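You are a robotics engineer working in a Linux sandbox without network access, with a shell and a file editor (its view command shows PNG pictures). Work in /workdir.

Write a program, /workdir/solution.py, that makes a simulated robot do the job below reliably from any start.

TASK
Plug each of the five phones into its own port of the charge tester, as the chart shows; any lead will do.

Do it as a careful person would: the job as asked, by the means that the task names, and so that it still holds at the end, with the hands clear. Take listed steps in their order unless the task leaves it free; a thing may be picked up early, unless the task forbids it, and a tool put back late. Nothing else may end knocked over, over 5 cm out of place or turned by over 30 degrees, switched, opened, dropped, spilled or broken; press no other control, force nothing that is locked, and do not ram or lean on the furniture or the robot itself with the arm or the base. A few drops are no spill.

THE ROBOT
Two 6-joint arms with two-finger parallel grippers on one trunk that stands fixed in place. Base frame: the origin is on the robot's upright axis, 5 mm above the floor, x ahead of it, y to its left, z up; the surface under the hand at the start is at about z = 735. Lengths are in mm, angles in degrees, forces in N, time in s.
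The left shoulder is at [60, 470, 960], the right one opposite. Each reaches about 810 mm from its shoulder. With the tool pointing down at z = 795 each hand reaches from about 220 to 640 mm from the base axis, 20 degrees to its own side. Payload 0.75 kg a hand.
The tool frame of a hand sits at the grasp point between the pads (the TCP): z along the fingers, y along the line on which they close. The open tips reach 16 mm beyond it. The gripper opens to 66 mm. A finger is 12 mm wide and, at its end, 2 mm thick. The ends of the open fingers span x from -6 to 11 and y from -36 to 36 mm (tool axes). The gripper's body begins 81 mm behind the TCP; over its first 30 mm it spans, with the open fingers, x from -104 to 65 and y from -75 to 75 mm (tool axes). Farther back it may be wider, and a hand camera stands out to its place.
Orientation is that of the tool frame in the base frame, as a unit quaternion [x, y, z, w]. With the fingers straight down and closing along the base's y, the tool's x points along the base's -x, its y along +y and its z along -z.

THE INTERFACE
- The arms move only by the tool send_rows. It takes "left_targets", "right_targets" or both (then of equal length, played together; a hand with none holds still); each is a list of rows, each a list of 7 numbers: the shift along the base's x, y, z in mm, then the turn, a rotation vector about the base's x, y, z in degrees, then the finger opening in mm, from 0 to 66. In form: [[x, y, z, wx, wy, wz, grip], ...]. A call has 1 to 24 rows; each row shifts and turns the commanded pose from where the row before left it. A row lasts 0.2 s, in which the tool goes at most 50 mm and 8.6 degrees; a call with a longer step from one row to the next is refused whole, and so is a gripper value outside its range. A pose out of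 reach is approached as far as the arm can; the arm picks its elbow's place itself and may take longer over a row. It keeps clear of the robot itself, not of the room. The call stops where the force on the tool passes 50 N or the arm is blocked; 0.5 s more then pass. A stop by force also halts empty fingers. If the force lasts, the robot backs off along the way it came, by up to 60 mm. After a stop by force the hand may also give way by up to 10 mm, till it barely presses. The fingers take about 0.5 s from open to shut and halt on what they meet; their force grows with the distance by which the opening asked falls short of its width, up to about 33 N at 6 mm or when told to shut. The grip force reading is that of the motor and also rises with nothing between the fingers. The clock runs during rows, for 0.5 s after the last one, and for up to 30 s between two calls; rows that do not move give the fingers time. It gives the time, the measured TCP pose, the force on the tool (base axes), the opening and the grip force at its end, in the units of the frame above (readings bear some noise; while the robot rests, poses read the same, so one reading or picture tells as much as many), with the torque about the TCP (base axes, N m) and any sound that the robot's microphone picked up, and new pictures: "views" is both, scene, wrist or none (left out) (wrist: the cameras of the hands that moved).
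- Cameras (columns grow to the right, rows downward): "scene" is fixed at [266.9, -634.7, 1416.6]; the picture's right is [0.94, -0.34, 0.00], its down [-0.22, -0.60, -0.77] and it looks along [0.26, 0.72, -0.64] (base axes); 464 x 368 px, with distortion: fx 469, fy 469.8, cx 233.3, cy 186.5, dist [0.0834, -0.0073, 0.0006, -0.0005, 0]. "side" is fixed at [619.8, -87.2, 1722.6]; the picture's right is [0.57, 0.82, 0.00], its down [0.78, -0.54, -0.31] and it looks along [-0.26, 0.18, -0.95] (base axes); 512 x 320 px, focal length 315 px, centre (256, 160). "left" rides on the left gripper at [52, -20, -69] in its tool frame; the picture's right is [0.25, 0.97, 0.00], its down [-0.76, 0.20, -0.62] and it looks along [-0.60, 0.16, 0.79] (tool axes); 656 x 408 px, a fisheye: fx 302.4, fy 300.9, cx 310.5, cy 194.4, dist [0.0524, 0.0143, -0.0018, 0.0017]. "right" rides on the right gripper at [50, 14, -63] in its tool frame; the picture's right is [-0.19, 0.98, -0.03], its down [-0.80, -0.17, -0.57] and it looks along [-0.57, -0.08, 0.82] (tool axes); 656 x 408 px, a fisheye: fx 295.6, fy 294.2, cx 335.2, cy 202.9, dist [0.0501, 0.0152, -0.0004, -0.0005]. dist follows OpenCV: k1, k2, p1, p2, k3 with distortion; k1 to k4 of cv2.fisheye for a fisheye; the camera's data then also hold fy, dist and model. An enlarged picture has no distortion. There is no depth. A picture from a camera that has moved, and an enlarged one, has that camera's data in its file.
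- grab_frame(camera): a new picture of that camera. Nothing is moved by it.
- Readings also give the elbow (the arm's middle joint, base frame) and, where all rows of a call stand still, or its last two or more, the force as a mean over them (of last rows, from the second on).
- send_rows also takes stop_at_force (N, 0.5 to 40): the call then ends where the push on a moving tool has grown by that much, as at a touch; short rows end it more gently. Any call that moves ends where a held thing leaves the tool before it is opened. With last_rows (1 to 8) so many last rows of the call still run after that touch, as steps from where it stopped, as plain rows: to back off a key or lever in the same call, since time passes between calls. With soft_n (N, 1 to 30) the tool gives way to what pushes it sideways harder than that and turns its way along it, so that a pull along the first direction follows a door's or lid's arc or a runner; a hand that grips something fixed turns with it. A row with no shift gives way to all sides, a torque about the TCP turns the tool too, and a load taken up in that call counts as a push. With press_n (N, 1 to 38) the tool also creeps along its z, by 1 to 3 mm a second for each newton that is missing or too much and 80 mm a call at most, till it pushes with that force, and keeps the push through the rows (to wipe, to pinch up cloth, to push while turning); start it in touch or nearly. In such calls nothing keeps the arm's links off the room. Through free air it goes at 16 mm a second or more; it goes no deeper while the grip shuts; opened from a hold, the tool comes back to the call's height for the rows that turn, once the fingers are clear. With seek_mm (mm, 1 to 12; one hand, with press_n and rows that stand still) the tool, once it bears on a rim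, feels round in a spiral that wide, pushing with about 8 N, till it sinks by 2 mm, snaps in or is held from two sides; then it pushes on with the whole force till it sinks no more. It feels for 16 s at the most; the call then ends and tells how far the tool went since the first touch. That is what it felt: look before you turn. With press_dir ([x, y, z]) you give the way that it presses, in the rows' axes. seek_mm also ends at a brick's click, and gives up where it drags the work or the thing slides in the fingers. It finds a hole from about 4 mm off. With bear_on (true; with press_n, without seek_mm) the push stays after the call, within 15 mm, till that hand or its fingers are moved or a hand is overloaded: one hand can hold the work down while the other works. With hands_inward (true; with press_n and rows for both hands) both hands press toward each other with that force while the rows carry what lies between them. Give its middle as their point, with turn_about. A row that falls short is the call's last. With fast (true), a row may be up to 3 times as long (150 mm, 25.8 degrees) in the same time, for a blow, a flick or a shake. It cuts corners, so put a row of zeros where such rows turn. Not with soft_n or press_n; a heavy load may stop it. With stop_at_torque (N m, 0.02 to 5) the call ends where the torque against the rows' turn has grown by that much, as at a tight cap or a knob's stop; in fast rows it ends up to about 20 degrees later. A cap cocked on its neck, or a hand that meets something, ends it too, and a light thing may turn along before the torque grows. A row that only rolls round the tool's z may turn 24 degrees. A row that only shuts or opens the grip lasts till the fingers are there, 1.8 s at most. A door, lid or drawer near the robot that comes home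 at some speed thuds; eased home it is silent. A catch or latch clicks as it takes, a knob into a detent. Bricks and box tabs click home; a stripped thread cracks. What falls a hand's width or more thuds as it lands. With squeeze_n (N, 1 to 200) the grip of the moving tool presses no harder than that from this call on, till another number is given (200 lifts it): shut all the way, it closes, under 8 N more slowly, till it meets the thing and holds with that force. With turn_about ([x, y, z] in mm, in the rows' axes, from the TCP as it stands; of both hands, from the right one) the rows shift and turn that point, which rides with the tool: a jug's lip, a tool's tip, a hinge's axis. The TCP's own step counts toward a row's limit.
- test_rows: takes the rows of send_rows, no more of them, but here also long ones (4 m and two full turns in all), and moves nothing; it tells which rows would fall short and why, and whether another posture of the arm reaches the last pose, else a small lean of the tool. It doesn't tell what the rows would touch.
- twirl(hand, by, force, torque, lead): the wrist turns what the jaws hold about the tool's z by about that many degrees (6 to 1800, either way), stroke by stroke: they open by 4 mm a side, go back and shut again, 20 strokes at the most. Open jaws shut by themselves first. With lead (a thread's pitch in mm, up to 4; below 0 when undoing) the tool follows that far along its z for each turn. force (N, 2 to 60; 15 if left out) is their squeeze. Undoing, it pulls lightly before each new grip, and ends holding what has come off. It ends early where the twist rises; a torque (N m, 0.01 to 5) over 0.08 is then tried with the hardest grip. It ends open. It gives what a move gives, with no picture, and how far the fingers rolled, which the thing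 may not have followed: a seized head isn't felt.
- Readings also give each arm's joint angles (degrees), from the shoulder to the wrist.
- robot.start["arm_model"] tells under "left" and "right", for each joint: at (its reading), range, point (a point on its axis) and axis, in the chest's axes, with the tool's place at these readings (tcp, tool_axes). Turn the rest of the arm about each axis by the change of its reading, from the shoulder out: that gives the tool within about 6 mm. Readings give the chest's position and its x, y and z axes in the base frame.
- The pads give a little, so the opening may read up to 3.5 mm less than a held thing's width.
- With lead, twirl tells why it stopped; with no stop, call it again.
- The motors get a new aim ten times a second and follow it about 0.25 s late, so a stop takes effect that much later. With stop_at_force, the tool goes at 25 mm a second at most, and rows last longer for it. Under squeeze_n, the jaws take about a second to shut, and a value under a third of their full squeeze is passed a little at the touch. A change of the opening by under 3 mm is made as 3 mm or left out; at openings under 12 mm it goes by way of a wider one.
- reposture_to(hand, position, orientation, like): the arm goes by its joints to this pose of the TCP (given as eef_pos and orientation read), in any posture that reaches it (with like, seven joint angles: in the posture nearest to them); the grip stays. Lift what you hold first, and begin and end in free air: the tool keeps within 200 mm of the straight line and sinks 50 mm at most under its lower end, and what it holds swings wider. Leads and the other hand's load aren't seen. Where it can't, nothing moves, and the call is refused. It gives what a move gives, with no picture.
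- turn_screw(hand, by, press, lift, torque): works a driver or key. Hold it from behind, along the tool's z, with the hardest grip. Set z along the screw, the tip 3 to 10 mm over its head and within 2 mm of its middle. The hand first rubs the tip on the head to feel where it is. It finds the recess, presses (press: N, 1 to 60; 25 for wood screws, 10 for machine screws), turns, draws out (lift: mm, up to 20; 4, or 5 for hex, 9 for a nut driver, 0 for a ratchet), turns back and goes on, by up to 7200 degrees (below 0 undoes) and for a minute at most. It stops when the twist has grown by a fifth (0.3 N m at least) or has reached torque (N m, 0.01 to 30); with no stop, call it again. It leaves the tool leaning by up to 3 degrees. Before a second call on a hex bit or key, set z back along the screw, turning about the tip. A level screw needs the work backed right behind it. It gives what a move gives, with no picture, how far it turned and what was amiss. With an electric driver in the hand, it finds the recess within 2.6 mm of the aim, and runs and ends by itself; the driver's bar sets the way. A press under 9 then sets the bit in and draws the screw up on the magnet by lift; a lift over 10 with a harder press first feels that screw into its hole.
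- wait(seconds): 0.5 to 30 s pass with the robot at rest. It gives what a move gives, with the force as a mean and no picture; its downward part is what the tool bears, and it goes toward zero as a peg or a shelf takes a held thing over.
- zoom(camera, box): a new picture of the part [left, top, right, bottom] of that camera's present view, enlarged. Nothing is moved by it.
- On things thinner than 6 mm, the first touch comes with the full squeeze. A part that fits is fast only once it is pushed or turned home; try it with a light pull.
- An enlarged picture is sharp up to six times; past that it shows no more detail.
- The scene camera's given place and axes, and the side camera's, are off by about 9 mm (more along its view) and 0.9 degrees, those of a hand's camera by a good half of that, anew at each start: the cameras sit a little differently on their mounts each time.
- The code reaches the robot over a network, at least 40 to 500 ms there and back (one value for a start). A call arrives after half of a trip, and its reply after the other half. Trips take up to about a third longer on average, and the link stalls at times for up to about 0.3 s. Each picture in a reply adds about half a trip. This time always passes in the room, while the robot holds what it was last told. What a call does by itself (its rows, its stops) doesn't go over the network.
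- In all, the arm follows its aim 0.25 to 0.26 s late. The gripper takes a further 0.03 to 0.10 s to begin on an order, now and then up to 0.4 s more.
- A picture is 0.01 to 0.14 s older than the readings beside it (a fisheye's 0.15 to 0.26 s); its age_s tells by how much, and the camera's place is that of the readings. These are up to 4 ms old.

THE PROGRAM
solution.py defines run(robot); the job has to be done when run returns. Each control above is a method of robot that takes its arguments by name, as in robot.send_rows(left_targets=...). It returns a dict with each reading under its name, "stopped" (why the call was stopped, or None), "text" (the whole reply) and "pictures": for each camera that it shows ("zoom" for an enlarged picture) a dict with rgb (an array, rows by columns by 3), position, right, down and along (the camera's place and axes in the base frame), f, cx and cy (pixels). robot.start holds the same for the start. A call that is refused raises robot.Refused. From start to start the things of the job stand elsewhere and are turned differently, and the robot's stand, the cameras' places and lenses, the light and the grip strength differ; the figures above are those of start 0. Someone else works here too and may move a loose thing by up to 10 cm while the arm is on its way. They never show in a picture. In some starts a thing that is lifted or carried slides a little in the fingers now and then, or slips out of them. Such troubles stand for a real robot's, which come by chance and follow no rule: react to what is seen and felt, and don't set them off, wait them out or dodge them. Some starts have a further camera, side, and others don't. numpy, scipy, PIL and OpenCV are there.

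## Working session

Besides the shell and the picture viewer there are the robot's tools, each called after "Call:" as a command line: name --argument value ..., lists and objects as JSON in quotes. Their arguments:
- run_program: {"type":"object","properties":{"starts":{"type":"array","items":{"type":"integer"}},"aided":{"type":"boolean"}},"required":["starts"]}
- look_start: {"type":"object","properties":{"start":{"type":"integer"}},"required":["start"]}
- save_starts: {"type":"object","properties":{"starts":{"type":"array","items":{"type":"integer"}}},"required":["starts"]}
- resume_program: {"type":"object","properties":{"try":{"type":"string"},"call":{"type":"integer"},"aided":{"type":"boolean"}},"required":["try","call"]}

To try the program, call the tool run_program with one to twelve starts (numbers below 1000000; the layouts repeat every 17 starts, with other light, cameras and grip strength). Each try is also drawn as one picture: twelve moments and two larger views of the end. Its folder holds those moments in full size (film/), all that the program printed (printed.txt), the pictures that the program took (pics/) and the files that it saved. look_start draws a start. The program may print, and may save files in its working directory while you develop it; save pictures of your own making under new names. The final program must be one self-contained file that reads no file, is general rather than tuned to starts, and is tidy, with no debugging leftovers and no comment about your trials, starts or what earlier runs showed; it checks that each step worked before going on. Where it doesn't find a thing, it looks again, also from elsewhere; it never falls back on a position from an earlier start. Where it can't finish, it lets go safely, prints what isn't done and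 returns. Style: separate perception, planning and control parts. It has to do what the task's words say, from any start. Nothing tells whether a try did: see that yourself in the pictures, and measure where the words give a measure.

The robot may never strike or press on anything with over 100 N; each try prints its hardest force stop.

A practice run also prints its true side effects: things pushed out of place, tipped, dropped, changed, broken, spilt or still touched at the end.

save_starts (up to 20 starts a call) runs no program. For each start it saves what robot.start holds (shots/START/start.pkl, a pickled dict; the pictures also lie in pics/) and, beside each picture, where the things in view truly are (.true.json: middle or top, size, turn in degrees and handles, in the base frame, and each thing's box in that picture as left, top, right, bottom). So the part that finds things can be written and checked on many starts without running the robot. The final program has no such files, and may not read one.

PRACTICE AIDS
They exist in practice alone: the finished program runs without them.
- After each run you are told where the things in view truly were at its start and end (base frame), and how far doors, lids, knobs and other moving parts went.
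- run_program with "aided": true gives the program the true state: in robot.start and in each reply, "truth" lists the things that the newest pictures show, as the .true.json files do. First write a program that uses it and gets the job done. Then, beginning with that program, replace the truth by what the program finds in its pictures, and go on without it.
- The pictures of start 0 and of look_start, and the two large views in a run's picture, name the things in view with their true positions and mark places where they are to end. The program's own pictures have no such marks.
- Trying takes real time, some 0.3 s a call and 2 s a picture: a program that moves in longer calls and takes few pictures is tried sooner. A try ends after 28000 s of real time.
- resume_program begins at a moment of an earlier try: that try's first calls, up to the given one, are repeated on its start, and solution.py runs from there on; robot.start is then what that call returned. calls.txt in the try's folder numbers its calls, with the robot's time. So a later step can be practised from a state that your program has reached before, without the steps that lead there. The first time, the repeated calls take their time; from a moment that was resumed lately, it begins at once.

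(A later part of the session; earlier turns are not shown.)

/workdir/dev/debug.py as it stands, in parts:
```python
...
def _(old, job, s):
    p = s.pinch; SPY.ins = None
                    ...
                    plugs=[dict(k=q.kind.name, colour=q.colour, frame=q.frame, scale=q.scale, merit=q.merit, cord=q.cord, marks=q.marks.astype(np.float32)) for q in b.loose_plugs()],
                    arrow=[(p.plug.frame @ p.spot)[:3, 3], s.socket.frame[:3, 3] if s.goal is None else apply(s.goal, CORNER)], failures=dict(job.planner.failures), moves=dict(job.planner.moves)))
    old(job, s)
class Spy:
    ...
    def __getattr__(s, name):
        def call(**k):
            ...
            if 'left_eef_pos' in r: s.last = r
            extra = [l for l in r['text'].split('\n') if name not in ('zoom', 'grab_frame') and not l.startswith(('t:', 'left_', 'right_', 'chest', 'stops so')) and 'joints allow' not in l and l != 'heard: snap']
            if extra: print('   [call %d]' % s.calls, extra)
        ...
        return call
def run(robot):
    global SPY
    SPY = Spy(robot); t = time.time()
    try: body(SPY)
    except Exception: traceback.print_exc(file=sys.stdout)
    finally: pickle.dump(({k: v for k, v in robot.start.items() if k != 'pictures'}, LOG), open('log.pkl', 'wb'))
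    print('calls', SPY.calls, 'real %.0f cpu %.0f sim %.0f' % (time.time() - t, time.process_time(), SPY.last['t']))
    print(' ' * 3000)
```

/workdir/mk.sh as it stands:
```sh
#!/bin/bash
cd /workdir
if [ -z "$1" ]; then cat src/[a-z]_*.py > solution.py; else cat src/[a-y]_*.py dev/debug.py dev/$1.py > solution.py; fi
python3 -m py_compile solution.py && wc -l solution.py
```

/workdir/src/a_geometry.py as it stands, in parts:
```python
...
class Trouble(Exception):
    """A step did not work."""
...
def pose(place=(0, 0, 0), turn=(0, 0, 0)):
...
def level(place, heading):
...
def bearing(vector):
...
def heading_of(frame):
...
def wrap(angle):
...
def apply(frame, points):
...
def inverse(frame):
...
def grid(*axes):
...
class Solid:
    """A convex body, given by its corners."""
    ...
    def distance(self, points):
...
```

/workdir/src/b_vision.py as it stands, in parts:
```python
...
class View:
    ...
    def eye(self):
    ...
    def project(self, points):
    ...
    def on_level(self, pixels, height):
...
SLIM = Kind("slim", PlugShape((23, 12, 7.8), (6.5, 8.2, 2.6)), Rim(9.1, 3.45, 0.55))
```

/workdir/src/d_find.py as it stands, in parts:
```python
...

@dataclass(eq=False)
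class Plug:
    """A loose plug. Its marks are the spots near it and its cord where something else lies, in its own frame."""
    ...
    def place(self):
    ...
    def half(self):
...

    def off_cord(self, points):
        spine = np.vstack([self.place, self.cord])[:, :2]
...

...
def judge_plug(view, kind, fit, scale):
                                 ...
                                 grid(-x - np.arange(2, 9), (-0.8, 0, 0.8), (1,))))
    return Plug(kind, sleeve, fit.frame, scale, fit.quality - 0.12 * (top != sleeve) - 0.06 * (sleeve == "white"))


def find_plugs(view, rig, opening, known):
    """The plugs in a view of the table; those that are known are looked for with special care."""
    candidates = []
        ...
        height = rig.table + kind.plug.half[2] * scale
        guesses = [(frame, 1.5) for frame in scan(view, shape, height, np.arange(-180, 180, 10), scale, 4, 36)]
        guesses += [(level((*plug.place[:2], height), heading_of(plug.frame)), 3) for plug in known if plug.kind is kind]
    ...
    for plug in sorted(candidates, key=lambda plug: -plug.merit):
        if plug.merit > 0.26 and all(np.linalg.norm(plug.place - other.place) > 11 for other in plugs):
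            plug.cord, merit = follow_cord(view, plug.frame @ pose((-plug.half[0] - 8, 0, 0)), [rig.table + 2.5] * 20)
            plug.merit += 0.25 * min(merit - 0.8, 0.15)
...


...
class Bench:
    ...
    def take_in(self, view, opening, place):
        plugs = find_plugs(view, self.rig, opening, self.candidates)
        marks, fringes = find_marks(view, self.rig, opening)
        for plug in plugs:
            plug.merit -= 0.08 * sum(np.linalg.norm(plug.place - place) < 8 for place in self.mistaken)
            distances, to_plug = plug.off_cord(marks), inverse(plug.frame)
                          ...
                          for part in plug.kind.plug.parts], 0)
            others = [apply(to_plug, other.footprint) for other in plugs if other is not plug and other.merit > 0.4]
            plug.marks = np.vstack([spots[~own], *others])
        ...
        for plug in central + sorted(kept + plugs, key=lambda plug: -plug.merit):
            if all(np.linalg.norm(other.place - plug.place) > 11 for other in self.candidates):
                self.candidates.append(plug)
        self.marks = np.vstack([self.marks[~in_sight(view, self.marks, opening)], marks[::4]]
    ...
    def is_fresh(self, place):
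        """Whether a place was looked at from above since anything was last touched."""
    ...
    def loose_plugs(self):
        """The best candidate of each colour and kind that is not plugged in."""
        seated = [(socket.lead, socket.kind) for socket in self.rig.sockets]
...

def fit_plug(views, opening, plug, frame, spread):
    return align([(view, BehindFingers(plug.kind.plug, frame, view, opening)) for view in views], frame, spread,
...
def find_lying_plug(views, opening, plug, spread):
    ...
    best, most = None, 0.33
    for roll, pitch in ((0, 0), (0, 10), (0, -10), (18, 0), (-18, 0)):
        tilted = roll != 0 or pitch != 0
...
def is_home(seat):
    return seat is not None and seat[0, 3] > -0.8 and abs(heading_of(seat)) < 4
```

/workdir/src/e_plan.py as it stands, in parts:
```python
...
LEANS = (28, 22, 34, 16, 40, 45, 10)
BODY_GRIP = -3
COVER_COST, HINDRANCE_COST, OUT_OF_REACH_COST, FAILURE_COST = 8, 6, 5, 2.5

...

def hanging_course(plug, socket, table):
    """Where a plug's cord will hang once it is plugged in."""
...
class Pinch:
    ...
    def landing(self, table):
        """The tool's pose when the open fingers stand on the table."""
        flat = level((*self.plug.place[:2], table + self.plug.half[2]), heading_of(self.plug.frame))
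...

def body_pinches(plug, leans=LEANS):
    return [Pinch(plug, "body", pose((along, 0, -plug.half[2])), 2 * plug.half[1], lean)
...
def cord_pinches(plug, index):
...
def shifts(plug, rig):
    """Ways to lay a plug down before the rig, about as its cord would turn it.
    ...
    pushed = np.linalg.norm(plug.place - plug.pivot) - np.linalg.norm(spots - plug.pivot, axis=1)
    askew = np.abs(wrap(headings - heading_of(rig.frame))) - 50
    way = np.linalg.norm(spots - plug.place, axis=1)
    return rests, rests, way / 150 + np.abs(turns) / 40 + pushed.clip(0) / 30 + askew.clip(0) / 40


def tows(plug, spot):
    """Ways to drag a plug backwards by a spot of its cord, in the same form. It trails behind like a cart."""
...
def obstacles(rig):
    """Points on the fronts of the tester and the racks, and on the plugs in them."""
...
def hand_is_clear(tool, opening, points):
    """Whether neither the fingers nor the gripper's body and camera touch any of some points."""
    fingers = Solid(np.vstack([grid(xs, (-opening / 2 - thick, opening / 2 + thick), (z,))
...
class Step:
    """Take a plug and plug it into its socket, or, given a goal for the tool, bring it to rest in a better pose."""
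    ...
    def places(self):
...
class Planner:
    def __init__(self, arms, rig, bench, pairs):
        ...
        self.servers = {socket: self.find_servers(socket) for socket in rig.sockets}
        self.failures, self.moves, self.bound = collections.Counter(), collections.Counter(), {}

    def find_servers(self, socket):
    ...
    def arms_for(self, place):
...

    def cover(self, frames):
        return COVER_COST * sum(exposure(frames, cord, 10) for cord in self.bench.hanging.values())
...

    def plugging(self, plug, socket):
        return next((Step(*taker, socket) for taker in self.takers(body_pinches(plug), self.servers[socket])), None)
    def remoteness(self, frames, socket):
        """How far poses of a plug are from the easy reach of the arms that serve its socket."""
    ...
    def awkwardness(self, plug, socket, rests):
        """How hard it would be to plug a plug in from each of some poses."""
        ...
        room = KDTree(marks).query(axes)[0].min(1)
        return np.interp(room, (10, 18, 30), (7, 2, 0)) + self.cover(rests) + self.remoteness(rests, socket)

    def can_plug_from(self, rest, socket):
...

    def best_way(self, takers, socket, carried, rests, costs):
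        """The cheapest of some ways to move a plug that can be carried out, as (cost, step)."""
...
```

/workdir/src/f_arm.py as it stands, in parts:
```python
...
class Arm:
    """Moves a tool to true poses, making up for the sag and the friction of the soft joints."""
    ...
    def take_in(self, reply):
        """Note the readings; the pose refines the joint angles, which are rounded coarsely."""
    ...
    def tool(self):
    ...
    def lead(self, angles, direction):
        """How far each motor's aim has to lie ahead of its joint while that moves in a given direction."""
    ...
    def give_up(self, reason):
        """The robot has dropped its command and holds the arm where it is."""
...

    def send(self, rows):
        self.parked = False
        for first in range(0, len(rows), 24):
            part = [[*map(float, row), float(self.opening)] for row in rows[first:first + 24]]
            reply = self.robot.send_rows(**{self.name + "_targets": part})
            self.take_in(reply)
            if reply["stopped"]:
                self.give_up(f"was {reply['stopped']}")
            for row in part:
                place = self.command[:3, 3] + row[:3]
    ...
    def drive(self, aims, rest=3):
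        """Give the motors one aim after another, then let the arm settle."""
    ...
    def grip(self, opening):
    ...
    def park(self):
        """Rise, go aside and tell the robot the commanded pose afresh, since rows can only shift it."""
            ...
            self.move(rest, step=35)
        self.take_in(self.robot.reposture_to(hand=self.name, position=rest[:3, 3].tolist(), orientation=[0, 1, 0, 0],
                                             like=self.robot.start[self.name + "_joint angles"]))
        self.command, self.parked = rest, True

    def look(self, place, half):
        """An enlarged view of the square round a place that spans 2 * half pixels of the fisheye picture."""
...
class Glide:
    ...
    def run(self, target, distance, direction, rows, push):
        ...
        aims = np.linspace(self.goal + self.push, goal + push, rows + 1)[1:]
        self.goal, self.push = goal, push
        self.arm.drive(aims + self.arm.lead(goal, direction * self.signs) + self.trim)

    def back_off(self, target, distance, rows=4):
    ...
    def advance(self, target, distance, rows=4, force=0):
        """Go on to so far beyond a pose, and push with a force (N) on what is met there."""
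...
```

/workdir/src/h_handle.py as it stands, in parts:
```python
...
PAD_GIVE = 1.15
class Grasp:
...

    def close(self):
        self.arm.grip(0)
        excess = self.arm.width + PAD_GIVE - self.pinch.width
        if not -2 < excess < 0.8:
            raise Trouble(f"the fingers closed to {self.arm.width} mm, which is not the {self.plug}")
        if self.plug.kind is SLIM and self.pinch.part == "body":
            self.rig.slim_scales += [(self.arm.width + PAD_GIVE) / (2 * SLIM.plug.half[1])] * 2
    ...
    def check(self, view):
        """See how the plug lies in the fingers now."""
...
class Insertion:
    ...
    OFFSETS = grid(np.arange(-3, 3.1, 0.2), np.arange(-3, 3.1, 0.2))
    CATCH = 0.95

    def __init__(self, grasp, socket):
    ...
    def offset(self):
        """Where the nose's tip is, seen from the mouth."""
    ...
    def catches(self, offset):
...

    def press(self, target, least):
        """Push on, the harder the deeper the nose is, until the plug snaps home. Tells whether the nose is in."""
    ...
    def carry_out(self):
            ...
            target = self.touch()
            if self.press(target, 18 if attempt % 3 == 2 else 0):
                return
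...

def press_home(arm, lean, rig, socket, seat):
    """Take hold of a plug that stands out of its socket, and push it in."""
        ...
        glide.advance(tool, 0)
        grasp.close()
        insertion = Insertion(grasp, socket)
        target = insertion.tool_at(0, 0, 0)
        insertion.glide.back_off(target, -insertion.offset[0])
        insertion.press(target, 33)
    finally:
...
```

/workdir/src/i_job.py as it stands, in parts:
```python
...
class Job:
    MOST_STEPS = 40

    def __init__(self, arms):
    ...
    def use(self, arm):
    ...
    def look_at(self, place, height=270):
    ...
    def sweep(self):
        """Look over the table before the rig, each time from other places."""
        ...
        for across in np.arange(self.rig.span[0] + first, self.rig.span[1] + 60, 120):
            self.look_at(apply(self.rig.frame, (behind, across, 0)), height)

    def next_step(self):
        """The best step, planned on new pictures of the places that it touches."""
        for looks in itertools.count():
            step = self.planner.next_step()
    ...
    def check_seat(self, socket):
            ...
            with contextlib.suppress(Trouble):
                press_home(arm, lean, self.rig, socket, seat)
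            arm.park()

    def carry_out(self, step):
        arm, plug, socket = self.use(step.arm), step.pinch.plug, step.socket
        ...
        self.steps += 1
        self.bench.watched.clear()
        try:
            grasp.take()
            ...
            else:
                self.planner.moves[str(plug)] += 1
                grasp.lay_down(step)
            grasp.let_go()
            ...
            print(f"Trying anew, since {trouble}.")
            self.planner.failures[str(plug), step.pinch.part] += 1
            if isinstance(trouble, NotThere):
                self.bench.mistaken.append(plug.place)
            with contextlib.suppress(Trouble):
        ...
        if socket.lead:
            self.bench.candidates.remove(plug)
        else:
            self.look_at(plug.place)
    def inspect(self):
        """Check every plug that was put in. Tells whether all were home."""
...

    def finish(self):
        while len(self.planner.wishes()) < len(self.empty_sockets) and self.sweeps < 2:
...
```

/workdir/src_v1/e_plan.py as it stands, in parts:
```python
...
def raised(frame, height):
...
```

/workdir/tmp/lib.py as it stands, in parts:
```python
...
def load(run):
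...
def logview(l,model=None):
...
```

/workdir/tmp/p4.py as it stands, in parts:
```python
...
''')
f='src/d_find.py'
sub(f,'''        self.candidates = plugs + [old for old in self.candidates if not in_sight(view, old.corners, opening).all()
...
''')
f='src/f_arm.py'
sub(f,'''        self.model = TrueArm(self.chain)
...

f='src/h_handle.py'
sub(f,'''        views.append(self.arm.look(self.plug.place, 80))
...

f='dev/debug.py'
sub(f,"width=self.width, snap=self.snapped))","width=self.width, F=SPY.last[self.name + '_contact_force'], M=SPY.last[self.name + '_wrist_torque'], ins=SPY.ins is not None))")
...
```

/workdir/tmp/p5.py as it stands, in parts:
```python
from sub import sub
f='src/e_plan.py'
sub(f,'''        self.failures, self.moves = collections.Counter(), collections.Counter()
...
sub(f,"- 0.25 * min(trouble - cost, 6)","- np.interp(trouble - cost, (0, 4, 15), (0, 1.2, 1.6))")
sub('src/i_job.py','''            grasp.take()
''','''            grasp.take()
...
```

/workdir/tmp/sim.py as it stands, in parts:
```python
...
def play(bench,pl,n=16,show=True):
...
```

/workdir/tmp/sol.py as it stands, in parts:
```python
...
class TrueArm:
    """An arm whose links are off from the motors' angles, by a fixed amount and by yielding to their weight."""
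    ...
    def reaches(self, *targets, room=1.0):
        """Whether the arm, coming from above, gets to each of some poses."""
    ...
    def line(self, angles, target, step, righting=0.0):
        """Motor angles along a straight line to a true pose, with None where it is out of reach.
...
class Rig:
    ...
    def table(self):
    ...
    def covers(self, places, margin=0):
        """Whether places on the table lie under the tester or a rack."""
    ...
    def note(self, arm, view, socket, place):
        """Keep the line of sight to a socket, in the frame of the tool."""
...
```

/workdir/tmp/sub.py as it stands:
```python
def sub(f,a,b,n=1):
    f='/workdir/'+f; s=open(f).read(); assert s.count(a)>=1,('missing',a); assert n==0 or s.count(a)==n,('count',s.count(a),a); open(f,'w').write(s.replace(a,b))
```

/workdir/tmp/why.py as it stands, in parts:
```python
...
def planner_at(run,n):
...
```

```bash
cd /workdir/tmp && python3 - <<'E'
from sub import sub
def cut(f,a,b,new):
    f='/workdir/'+f; s=open(f).read(); i=s.index(a); j=s.index(b,i) if b else len(s); open(f,'w').write(s[:i]+new+s[j:])
open('sub.py','a').write('''
def cut(f,a,b,new):
    f='/workdir/'+f; s=open(f).read(); i=s.index(a); j=s.index(b,i) if b else len(s); open(f,'w').write(s[:i]+new+s[j:])
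''')
F='src/d_find.py'
sub(F,'''    def off_cord(self, points):''','''    def overlaps(self, other):
        return np.linalg.norm(self.place - other.place) < 11

    def repeats(self, others):
        return any(self.kind is other.kind and self.overlaps(other) for other in others)

    def off_cord(self, points):''')
sub(F,'np.arange(-180, 180, 10), scale, 4, 36)','np.arange(-180, 180, 10), scale, 4, 50)')
sub(F,'''    return Plug(kind, sleeve, fit.frame, scale, fit.quality - 0.12 * (top != sleeve) - 0.06 * (sleeve == "white"))''',
'''    doubt = 0.12 * (top != sleeve) + 0.06 * (sleeve == "white") + 0.02 * (kind is SLIM)
    return Plug(kind, sleeve, fit.frame, scale, fit.quality - doubt)''')
sub(F,'''    """The plugs in a view of the table; those that are known are looked for with special care."""''',
'''    """The plugs in a view of the table, each as both kinds if that is in doubt. Known ones are looked for with care."""''')
sub(F,'''        if plug.merit > 0.26 and all(np.linalg.norm(plug.place - other.place) > 11 for other in plugs):
''','''        least = max([0.26] + [other.merit - 0.1 for other in candidates if other.overlaps(plug)])
        if plug.merit > least and not plug.repeats(plugs):
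''')
sub(F,'''        plugs = find_plugs(view, self.rig, opening, self.candidates)
''','''        seated = [view.on_level(view.project(apply(socket.frame, (-13, 0, 0))), self.rig.table + 4) for socket in self.hanging]
        plugs = [plug for plug in find_plugs(view, self.rig, opening, self.candidates)
                 if all(np.linalg.norm(plug.place - spot) > 10 for spot in seated)]
''')
sub(F,'''sum(np.linalg.norm(plug.place - place) < 8 for place in self.mistaken)''','''sum(plug.repeats([other]) for other in self.mistaken)''')
sub(F,'''if other is not plug and other.merit > 0.4]''','''if not other.overlaps(plug) and other.merit > 0.4]''')
sub(F,'''            if all(np.linalg.norm(other.place - plug.place) > 11 for other in self.candidates):
''','''            if not plug.repeats(self.candidates):
''')
cut(F,'''        """The best candidate of each colour and kind''','''def fit_plug''','''        """The likeliest candidates for the ends of each lead that are not plugged in."""
        seated, plugs = [(socket.lead, socket.kind) for socket in self.rig.sockets], []
        for colour in sorted({plug.colour for plug in self.candidates}):
            ends = [plug for plug in self.candidates if plug.colour == colour and (colour, plug.kind) not in seated]
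            pairs = [(a, b) for a, b in itertools.combinations(ends, 2) if a.kind is not b.kind and not a.overlaps(b)]
            plugs += max([(), *zip(ends), *pairs], key=lambda some: sum(max(end.merit - 0.25, 0.01) ** 2 for end in some))
        return plugs


''')
sub(F,'(18, 0), (-18, 0)):','(16, 0), (-16, 0), (30, 0), (-30, 0)):')

F='src/e_plan.py'
cut(F,'COVER_COST, HINDRANCE','def hanging_course','''COVER_COST, HINDRANCE_COST, OUT_OF_REACH_COST, REPEAT_COST, MOVE_COST = 8, 6, 5, 2.5, 1.8


def exposure(frames, cord, doubt, lean=LEANS[0]):
    """How surely, from 0 to 1, a cord passes where the fingers would close on plugs in given poses."""
    x, y, z = np.moveaxis((cord - frames[..., None, :3, 3]) @ frames[..., :3, :3], -1, 0)
    rear = -8 - z.clip(0) * np.tan(np.radians(lean + 11))
    distances = np.hypot(x - np.clip(x, rear, -2), y) - np.interp(z, (0, 10), (4, 10)) - 0.4 * doubt
    return np.clip(1 - distances.min(-1) / doubt, 0, 1)


''')
cut(F,'''        """The tool's pose when the open fingers stand''','def body_pinches','''        """The tool's pose when the open fingers stand on the table. It goes along with a plug that lies well tilted."""
        roll = np.degrees(np.arcsin(self.plug.frame[2, 1])) * (self.part == "body")
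        roll -= np.clip(roll, -12, 12)
        height = table + self.plug.half[2] + np.radians(abs(roll)) * self.opening / 2
        frame = level((*self.plug.place[:2], height), heading_of(self.plug.frame)) @ pose(turn=(roll, 0, 0))
        return self.tool(frame) @ pose((0, self.leeways @ (0.5, -0.5), 0))

    @property
    def risk(self):
        return np.interp(self.gaps - 4 * (self.part == "cord"), (-1, 1.5, 4, 8), (7, 4, 1.5, 0)).sum()


''')
sub(F,'''    askew = np.abs(wrap(headings - heading_of(rig.frame))) - 50
    way = np.linalg.norm(spots - plug.place, axis=1)
    return rests, rests, way / 150 + np.abs(turns) / 40 + pushed.clip(0) / 30 + askew.clip(0) / 40
''','''    way = np.linalg.norm(spots - plug.place, axis=1)
    return rests, rests, way / 150 + np.abs(turns) / 40 + pushed.clip(0) / 30 + (20 - way).clip(0) / 5
''')
cut(F,'''    """Whether neither the fingers''','@dataclass\nclass Step','''    """Whether neither the fingers nor the gripper's body and camera touch any of some points on their way down."""
    fingers = Solid(np.vstack([grid(xs, (-opening / 2 - thick, opening / 2 + thick), (z,))
                               for xs, thick, z in (((-2, 8), 2, 16), ((-13, 14), 15, -14), ((-25, 25), 35, -81))]))
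    body = Solid(grid((-104, 75), (-75, 75), (-75, -200)))
    points = apply(inverse(tool), points - grid((0,), (0,), range(0, 45, 7))[:, None])
    return min(fingers.distance(points).min(), body.distance(points).min()) > 2


class Crossings:
    """Tells how much the cord of each loose plug, once that is plugged in, would hinder each of the others."""

    def __init__(self, wishes, table):
        self.plugs, self.others = list(wishes), 1 - np.eye(len(wishes))
        self.frames = np.array([plug.frame for plug in wishes])
        self.courses = np.array([hanging_course(plug, socket, table) for plug, socket in wishes.items()])
        self.covers = exposure(self.frames, self.courses[:, None], 18) * self.others
        mouths = np.array([socket.frame @ pose((-25, 0, -20)) for socket in wishes.values()])
        ends = collections.Counter(plug.colour for plug in wishes)
        dragged = np.array([plug.frame @ pose((40 * (ends[plug.colour] > 1), 0, 0)) for plug in wishes])
        near = exposure(mouths, self.courses[:, None], 10) + exposure(dragged, self.courses[:, None], 25)
        ways = np.linalg.norm((mouths - self.frames)[:, :3, 3], axis=1)
        self.hindrances = (HINDRANCE_COST * self.covers + near * self.others).sum(1) + ways / 200

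    def outlook(self, prices, plug, rests, awkwardness):
        """What the next plugging would cost with a plug in each of some other poses, and what harm it does there."""
        index = self.plugs.index(plug)
        covered = exposure(rests[:, None], self.courses, 18) * self.others[index]
        costs = prices + self.hindrances + HINDRANCE_COST * (covered - self.covers[:, index])
        costs += (awkwardness - np.nan_to_num(prices[index], posinf=0)).clip(0)[:, None]
        costs[:, index] = awkwardness + self.hindrances[index]
        cords = np.linspace(rests[:, :3, 3], plug.pivot, 25, axis=1)
        return costs.min(1) + covered.sum(1) + 3 * exposure(self.frames, cords[:, None], 14) @ self.others[index]


''')
sub(F,'''        self.failures, self.moves, self.bound = collections.Counter(), collections.Counter(), {}
''','''        self.tried, self.moves, self.bound = collections.defaultdict(list), collections.Counter(), {}
''')
cut(F,'    def cover(self, frames):','    def plugging','''    def note(self, step):
        """Remember a step, so that it is tried in another way if it comes to nothing."""
        name = str(step.pinch.plug)
        self.tried[name].append((step.places[1], step.arm, step.pinch.lean, step.goal is None))
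        self.moves[name] += step.goal is not None

    def cover(self, frames, lean=LEANS[0]):
        return COVER_COST * sum(exposure(frames, cord, 10, lean) for cord in self.bench.hanging.values())

    def price(self, pinch):
        spot = raised(pinch.plug.frame @ pinch.spot, 4)
        crossing = sum(exposure(spot, other.cord, 6) for other in self.bench.loose_plugs() if other is not pinch.plug)
        repeats = sum(np.linalg.norm(place - spot[:3, 3]) < 14 for place, *_ in self.tried[str(pinch.plug)])
        return pinch.risk + self.cover(spot, pinch.lean) + 2 * crossing + REPEAT_COST * repeats

    def takers(self, pinches, servers=None):
        """Each (price, arm, pinch) that can be carried out, the safest first."""
        points, before = obstacles(self.rig), [how for _, *how in self.tried[str(pinches[0].plug)]]
        offers = [(price + before.count([arm, pinch.lean, servers is not None]), arm, pinch)
                  for price, pinch in zip(map(self.price, pinches), pinches) for arm in self.arms_for(pinch.plug.place)
                  if servers is None or (arm, pinch.lean) in servers]
        for price, arm, pinch in sorted(offers, key=lambda offer: round(2 * offer[0])):
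            landing = pinch.landing(self.rig.table)
            if hand_is_clear(landing, pinch.opening, points) and arm.model.reaches(raised(landing, 80), landing):
                yield price, arm, pinch

''')
sub(F,'''        return np.interp(room, (10, 18, 30), (7, 2, 0)) + self.cover(rests) + self.remoteness(rests, socket)
''','''        askew = np.abs(wrap(bearing(rests[:, :, 0]) - heading_of(self.rig.frame))) - 50
        cramped = TrueArm.NEAREST_TO_TRUNK[0] + 90 - rests[:, 0, 3]
        return (np.interp(room, (9, 16, 28), (5, 1.5, 0)) + askew.clip(0) / 30 + cramped.clip(0) / 15
                + self.cover(rests) + self.remoteness(rests, socket))
''')
cut(F,'    def best_way(',None,'''    def best_way(self, takers, socket, carried, rests, costs, limit=np.inf):
        """The cheapest of some ways to move a plug that can be carried out, or None if none is below a limit."""
        best, points = None, obstacles(self.rig)
        for index in np.argsort(costs):
            for price, arm, pinch in takers:
                cost = costs[index] + price
                goal = pinch.tool(carried[index]) if cost < limit else None
                if goal is not None and arm.model.reaches(raised(goal, 60), goal) and hand_is_clear(goal, 26, points):
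                    if not self.can_plug_from(rests[index], socket):
                        cost += 3 + max(OUT_OF_REACH_COST - self.remoteness(rests[index], socket), 0)
                    if cost < limit:
                        best, limit = Step(cost, arm, pinch, socket, goal, rests[index]), cost
                    break
        return best

    def movings(self, plug, socket, outlook, limit):
        """Steps that bring a plug to a better pose, by its body or by its cord."""
        spots = sorted((cord_pinches(plug, index) for index in range(3, 16)),
                       key=lambda pinches: self.price(pinches[0]) + np.linalg.norm(pinches[0].spot[:3, 3]) / 100)
        for pinches in [body_pinches(plug, (22, 10, 34, 0, 42))] + spots[:5:2]:
            takers = list(itertools.islice(self.takers(pinches), 7))
            if takers and takers[0][0] < limit:
                by_cord = pinches[0].part == "cord"
                carried, rests, doubts = tows(plug, pinches[0].spot) if by_cord else shifts(plug, self.rig)
                costs = doubts + outlook(plug, rests, self.awkwardness(plug, socket, rests))
                costs += by_cord * self.cover(carried @ pinches[0].spot @ pose((0, 0, 8)), 0) / 2
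                if step := self.best_way(takers, socket, carried, rests, costs, limit):
                    limit = step.cost
                    yield step

    def setting_down(self, arm, pinch, socket):
        """The step that lays a held plug on a free spot, or None."""
        carried, rests, doubts = shifts(pinch.plug, self.rig)
        return self.best_way([(0, arm, pinch)], socket, carried, rests, doubts + self.awkwardness(pinch.plug, socket, rests))

    def next_step(self):
        """Plug in what is safe to take and hinders no other plug. A plug that no arm can plug in from where it lies is
        moved while there is room; others are only moved where that makes the very next plugging much easier."""
        wishes = self.wishes()
        if not wishes:
            return None
        crossings = Crossings(wishes, self.rig.table)
        direct = [self.plugging(plug, socket) for plug, socket in wishes.items()]
        doubts = np.interp([plug.merit for plug in wishes], (0.3, 0.4), (4, 0))
        prices = np.array([step.cost if step else np.inf for step in direct]) + doubts
        steps = [replace(step, cost=cost) for step, cost in zip(direct, prices + crossings.hindrances) if step]
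        for (plug, socket), plugging, doubt in zip(wishes.items(), direct, doubts):
            extra = doubt + MOVE_COST * (self.moves[str(plug)] + 1 if plugging else self.moves[str(plug)] / 3 - 1)
            limit = min([np.inf] + [step.cost for step in steps]) - extra
            if limit > 0.8:
                outlook = functools.partial(crossings.outlook, prices)
                steps += [replace(step, cost=step.cost + extra) for step in self.movings(plug, socket, outlook, limit)]
        return min(steps, key=lambda step: step.cost + 0.3 * (not self.bench.is_fresh(step.places[0])), default=None)


''')

F='src/f_arm.py'
sub(F,'''        self.goal, self.push = goal, push
        self.arm.drive(aims + self.arm.lead(goal, direction * self.signs) + self.trim)
''','''        self.push = 0
        self.arm.drive(aims + self.arm.lead(goal, direction * self.signs) + self.trim)
        self.goal, self.push = goal, push
''')
sub(F,'''            reply = self.robot.send_rows(**{self.name + "_targets": part})
            self.take_in(reply)
            if reply["stopped"]:
                self.give_up(f"was {reply['stopped']}")
''','''            self.order(self.robot.send_rows, **{self.name + "_targets": part})
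''')
sub(F,'''    def send(self, rows):
''','''    def order(self, control, **arguments):
        try:
            reply = control(**arguments)
        except self.robot.Refused as refusal:
            raise Trouble(f"the {self.name} arm refused to move: {refusal}") from refusal
        self.take_in(reply)
        if reply["stopped"]:
            self.give_up(f"was {reply['stopped']}")

    def send(self, rows):
''')
sub(F,'''        self.take_in(self.robot.reposture_to(hand=self.name, position=rest[:3, 3].tolist(), orientation=[0, 1, 0, 0],
                                             like=self.robot.start[self.name + "_joint angles"]))
''','''        self.order(self.robot.reposture_to, hand=self.name, position=rest[:3, 3].tolist(), orientation=[0, 1, 0, 0],
                   like=self.robot.start[self.name + "_joint angles"])
''')

F='src/h_handle.py'
sub(F,'''    def close(self):
        self.arm.grip(0)
        excess = self.arm.width + PAD_GIVE - self.pinch.width
        if not -2 < excess < 0.8:
            raise Trouble(f"the fingers closed to {self.arm.width} mm, which is not the {self.plug}")
''','''    def close(self, tolerance=0.5):
        """Shut the fingers. Their opening tells whether they have the plug, and nothing else with it."""
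        self.arm.grip(0)
        excess = self.arm.width + PAD_GIVE - self.pinch.width
        unmeasured = self.plug.kind is SLIM and len(self.rig.slim_scales) == 1
        if not -2 < excess < tolerance + 0.4 * unmeasured:
            other_kind = abs(excess) > 3 and self.pinch.part == "body"
            raise (NotThere if other_kind else Trouble)(f"the fingers closed to {self.arm.width} mm on the {self.plug}")
''')
cut(F,'    def press(self, target, least):','    def carry_out','''    def press(self, target, extra=0):
        """Push on, the harder the deeper the nose is, until the plug snaps home. Tells whether it did."""
        snaps, force, (depth, *entry) = self.arm.heard.count("snap"), 3, self.offset
        with contextlib.suppress(Stopped):
            while self.arm.heard.count("snap") == snaps:
                self.glide.advance(target, depth + 2.5, force=force)
                gain, depth = self.offset[0] - depth, self.offset[0]
                force += 5 * (gain < 1.2)
                allowed = np.interp(depth - self.slack, (1, 2.4, 2.8, 4.5, 5), (8, 13, 18, 18, 28))
                slid_off = depth > self.slack + self.length + 6 or np.abs(self.offset[1:] - entry).max() > 3
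                if slid_off or force > extra + min(allowed, self.FORCE_LIMIT - self.arm.force):
                    break
        self.odds *= 1 - 0.85 * self.catches(self.offset[1:])
        self.glide.advance(target, self.offset[0])
        return self.arm.heard.count("snap") > snaps

    def looks_home(self):
        """Whether the nose is deep in the mouth, and not merely pushed back in the fingers."""
        if self.offset[0] > self.slack + self.length - 2:
            self.grasp.check(self.arm.look(apply(self.arm.tool, self.grasp.hold[:3, 3]), 60))
        return self.offset[0] > self.slack + self.length - 2 and np.abs(self.offset[1:]).max() < 2.8

''')
sub(F,'''            if self.press(target, 18 if attempt % 3 == 2 else 0):''','''            if self.press(target, 10 * (attempt % 3 == 2)) or self.looks_home():''')
sub(F,'    CATCH = 0.95\n','    CATCH, FORCE_LIMIT = 0.95, 57\n')
sub(F,'''        grasp.close()
        insertion''','''        grasp.close(tolerance=1.5)
        insertion''')
sub(F,'insertion.press(target, 33)','insertion.press(target, extra)')
sub(F,'def press_home(arm, lean, rig, socket, seat):','def press_home(arm, lean, rig, socket, seat, extra):')
sub('src/d_find.py','abs(heading_of(seat)) < 4','abs(heading_of(seat)) < 5.5')

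F='src/i_job.py'
sub(F,'press_home(arm, lean, self.rig, socket, seat)','press_home(arm, lean, self.rig, socket, seat, 5 * attempt)')
sub(F,'''            self.look_at(apply(self.rig.frame, (behind, across, 0)), height)
''','''            self.look_at(apply(self.rig.frame, (behind, across, 0)), height)
        for plug in self.planner.wishes():
            if plug.merit < 0.42:
                self.look_at(plug.place, 220)
''')
sub(F,'''        self.bench.watched.clear()
''','''        self.planner.note(step)
        self.bench.watched.clear()
''')
sub(F,'''                self.planner.moves[str(plug)] += 1
''','')
sub(F,'''            self.planner.failures[str(plug), step.pinch.part] += 1
''','')
sub(F,'self.bench.mistaken.append(plug.place)','self.bench.mistaken.append(replace(plug))')
sub(F,'''            self.bench.candidates.remove(plug)
''','''            self.bench.candidates = [other for other in self.bench.candidates if not other.overlaps(plug)]
''')
cut(F,'    def finish(self):',None,'''    def go_on(self):
        """Do what comes next. Tells whether the job is done."""
        if not self.empty_sockets or any("pop" in arm.heard for arm in self.arms):
            self.steps += 3
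            return self.inspect() and not self.empty_sockets
        all_found = len(self.planner.wishes()) == len(self.empty_sockets)
        if (all_found or self.sweeps >= 2 + self.steps // 6) and (step := self.next_step()):
            self.carry_out(step)
        else:
            self.sweep()
        return False

    def finish(self):
        while self.steps < self.MOST_STEPS and self.sweeps < self.MOST_SWEEPS:
            try:
                if self.go_on():
                    return
            except Trouble as trouble:
                print(f"Looking anew, since {trouble}.")
                self.steps += 1
                self.use(None)


''')
sub(F,'    MOST_STEPS = 40\n','    MOST_STEPS, MOST_SWEEPS = 45, 12\n')
open('/workdir/src/z_run.py','w').write('''def run(robot):
    arms, job = [Arm(robot, name) for name in ("left", "right")], None
    try:
        for arm in arms:
            arm.park()
        job = Job(arms)
        job.finish()
    except Trouble as trouble:
        print(f"Giving up, since {trouble}.")
    for arm in arms:
        with contextlib.suppress(Trouble):
            arm.opening = max(arm.opening, 30)
            arm.park()
    undone = [socket.name for pair in job.pairs for socket in pair if not socket.home] if job else ["any socket"]
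    print(f"Not done: no plug is home in {', '.join(undone)}." if undone else "All five phones are plugged in.")
''')
sub('dev/debug.py',"failures=dict(job.planner.failures), ","")
sub('dev/debug.py',"and l != 'heard: snap']","and (l != 'heard: snap' or s.ins is None or r['stopped'])]")
E
cat > t36.py <<'E'
from why import *
for run in sys.argv[1:]:
    pl,b,rig,l=planner_at(run,0); st,log=load(run); b.candidates=[]; b.marks=b.marks[:0]
    for x in log:
        if x['kind']=='step': break
        if x['kind']=='view' and x['tag']=='look_down': b.take_in(logview(x),x['width'],x['place'])
    print(run,' '.join('%s-%s:%.2f'%(p.colour[:3],p.kind.name[0],p.merit) for p in b.loose_plugs())); b.watched=[]; t=time.time()
    ims,out=play(b,pl,25,False)
    print('   ',' '.join('%s-%s%s:%.1f'%(s.pinch.plug.colour[:3],s.pinch.plug.kind.name[0],'' if s.rest is None else '>'+s.pinch.part.upper(),s.cost) for s in out),'%.0fs'%(time.time()-t),flush=True)
E
(python3 t36.py 017_start{51,52,54,56} > o1 2>&1 & sleep 2; python3 t36.py 017_start{60,62,65,66} > o2 2>&1; wait); cat o1 o2
```

```text
017_start51 bla-s:0.60 bla-w:0.59 blu-w:0.65 blu-s:0.60 gre-w:0.66 gre-s:0.56 pur-w:0.62 pur-s:0.50 whi-w:0.57 whi-s:0.53
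    gre-s:0.5 gre-w:0.6 pur-s:2.3 pur-w:1.6 bla-w>BODY:2.8 blu-w:1.7 whi-w:2.0 whi-s:0.3 blu-s:0.5 bla-s:0.8 bla-w:0.7 3s
017_start52 bla-w:0.58 bla-s:0.47 blu-w:0.67 blu-s:0.60 gre-w:0.59 gre-s:0.57 pur-w:0.52 pur-s:0.51 whi-w:0.53 whi-s:0.28
    bla-s>CORD:-0.6 pur-s:0.2 whi-w>CORD:3.6 blu-s:1.8 pur-w>CORD:4.2 gre-s:0.6 bla-w>BODY:4.4 whi-w:1.1 blu-w:1.4 bla-s:7.7 gre-w>BODY:7.9 pur-w:0.9 bla-w:1.4 gre-w:7.6 whi-s>CORD:20.3 whi-s>CORD:24.5 whi-s:5.1 11s
017_start54 bla-w:0.61 bla-s:0.50 blu-s:0.55 blu-w:0.55 gre-w:0.67 gre-s:0.62 pur-w:0.52 pur-s:0.49 whi-w:0.48 whi-s:0.42
    pur-s>CORD:-1.2 whi-w>CORD:-1.0 pur-s:0.1 gre-w:0.4 bla-w:1.0 blu-w:0.2 whi-s:1.2 whi-w>CORD:-0.2 blu-s:0.5 bla-s:0.7 whi-w:1.5 gre-s>BODY:3.8 pur-w:0.9 gre-s:0.4 2s
017_start56 bla-w:0.52 bla-s:0.45 blu-w:0.71 blu-s:0.65 gre-w:0.68 gre-s:0.63 pur-w:0.59 pur-s:0.52 whi-w:0.61 whi-s:0.51
    gre-s:0.5 gre-w:0.5 pur-w:1.1 pur-s:0.4 blu-s>BODY:3.6 bla-s>CORD:-0.7 bla-s:0.6 blu-w:0.7 whi-w:1.4 whi-s:0.6 bla-w:1.5 blu-s:1.1 4s
017_start60 bla-s:0.50 bla-w:0.48 blu-w:0.60 blu-s:0.48 gre-s:0.54 gre-w:0.49 pur-s:0.57 pur-w:0.56 whi-s:0.41 whi-w:0.31
    pur-s:0.2 gre-w:0.4 pur-w:3.1 gre-s:0.4 whi-w>CORD:4.1 whi-s:1.6 blu-s:1.6 bla-w>CORD:3.4 blu-w:1.4 bla-s:0.8 bla-w:1.0 whi-w:5.1 6s
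017_start62 bla-s:0.48 bla-w:0.47 blu-w:0.65 blu-s:0.60 gre-w:0.60 gre-s:0.54 pur-w:0.62 pur-s:0.60 whi-w:0.51 whi-s:0.49
    pur-w>CORD:-0.1 pur-s:0.2 whi-w>BODY:1.6 whi-s:0.3 gre-s>BODY:3.9 gre-w:0.8 bla-w:0.8 pur-w:1.7 gre-s:0.2 blu-s>CORD:5.6 blu-s:1.0 blu-w:0.6 bla-s:0.7 whi-w:0.8 6s
017_start65 bla-w:0.56 bla-s:0.48 blu-w:0.63 blu-s:0.63 gre-w:0.61 gre-s:0.53 pur-w:0.59 pur-s:0.50 whi-s:0.61 whi-w:0.40
    blu-w>BODY:-1.3 pur-s:0.3 gre-w:1.1 bla-w:1.1 pur-w:1.0 gre-s>BODY:2.1 bla-s:0.9 gre-s:1.9 blu-w:3.1 whi-w>BODY:3.6 whi-s:0.4 blu-s:0.7 whi-w:1.0 6s
017_start66 bla-s:0.54 bla-w:0.52 blu-w:0.54 blu-s:0.46 gre-s:0.63 gre-w:0.62 pur-s:0.54 pur-w:0.54 whi-w:0.53 whi-s:0.46
    gre-s>BODY:-0.6 pur-s:0.4 gre-w:0.5 bla-w:0.6 blu-w:1.8 whi-s>BODY:3.3 blu-s:0.5 bla-s:0.6 pur-w:0.7 gre-s:0.8 whi-w:1.4 whi-s:0.3 3s
```

```bash
cd /workdir/tmp && python3 - <<'E'
from sub import *
F='src/e_plan.py'
sub(F,'''        ways = np.linalg.norm((mouths - self.frames)[:, :3, 3], axis=1)
        self.hindrances = (HINDRANCE_COST * self.covers + near * self.others).sum(1) + ways / 200
''','''        ways = np.linspace(self.frames[:, :3, 3], (mouths @ pose((-30, 0, 0)))[:, :3, 3], 30, axis=1)
        hooks = meet(self.courses, [plug.cord for plug in wishes]) * (0.3 + 2 * meet(self.courses, ways))
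        self.hindrances = (HINDRANCE_COST * self.covers + (near + hooks) * self.others).sum(1)
        self.hindrances += np.linalg.norm(ways[:, -1] - ways[:, 0], axis=1) / 200
''')
sub(F,'''def hanging_course(''','''def meet(lines, others):
    """Whether each of some lines crosses each of some others, seen from above."""
    return np.array([[KDTree(line[:, :2]).query(other[:, :2])[0].min() < 6 for other in others] for line in lines])


def hanging_course(''')
E
python3 t36.py 017_start{51,56} && cd .. && ./mk.sh e12
```

```text
017_start51 bla-s:0.60 bla-w:0.59 blu-w:0.65 blu-s:0.60 gre-w:0.66 gre-s:0.56 pur-w:0.62 pur-s:0.50 whi-w:0.57 whi-s:0.53
    gre-s:0.5 gre-w:0.5 pur-s:2.2 pur-w:1.5 bla-w>BODY:3.1 blu-w:2.0 whi-w:2.6 whi-s:0.3 blu-s:0.4 bla-s:1.0 bla-w:0.5 5s
017_start56 bla-w:0.52 bla-s:0.45 blu-w:0.71 blu-s:0.65 gre-w:0.68 gre-s:0.63 pur-w:0.59 pur-s:0.52 whi-w:0.61 whi-s:0.51
    gre-s:0.5 gre-w:0.3 pur-w:1.1 pur-s:0.5 blu-s>BODY:4.0 bla-s>CORD:-0.5 blu-w:0.9 bla-w:1.8 blu-s:1.2 bla-s:0.2 whi-w:1.7 whi-s:0.4 4s
2124 solution.py
```

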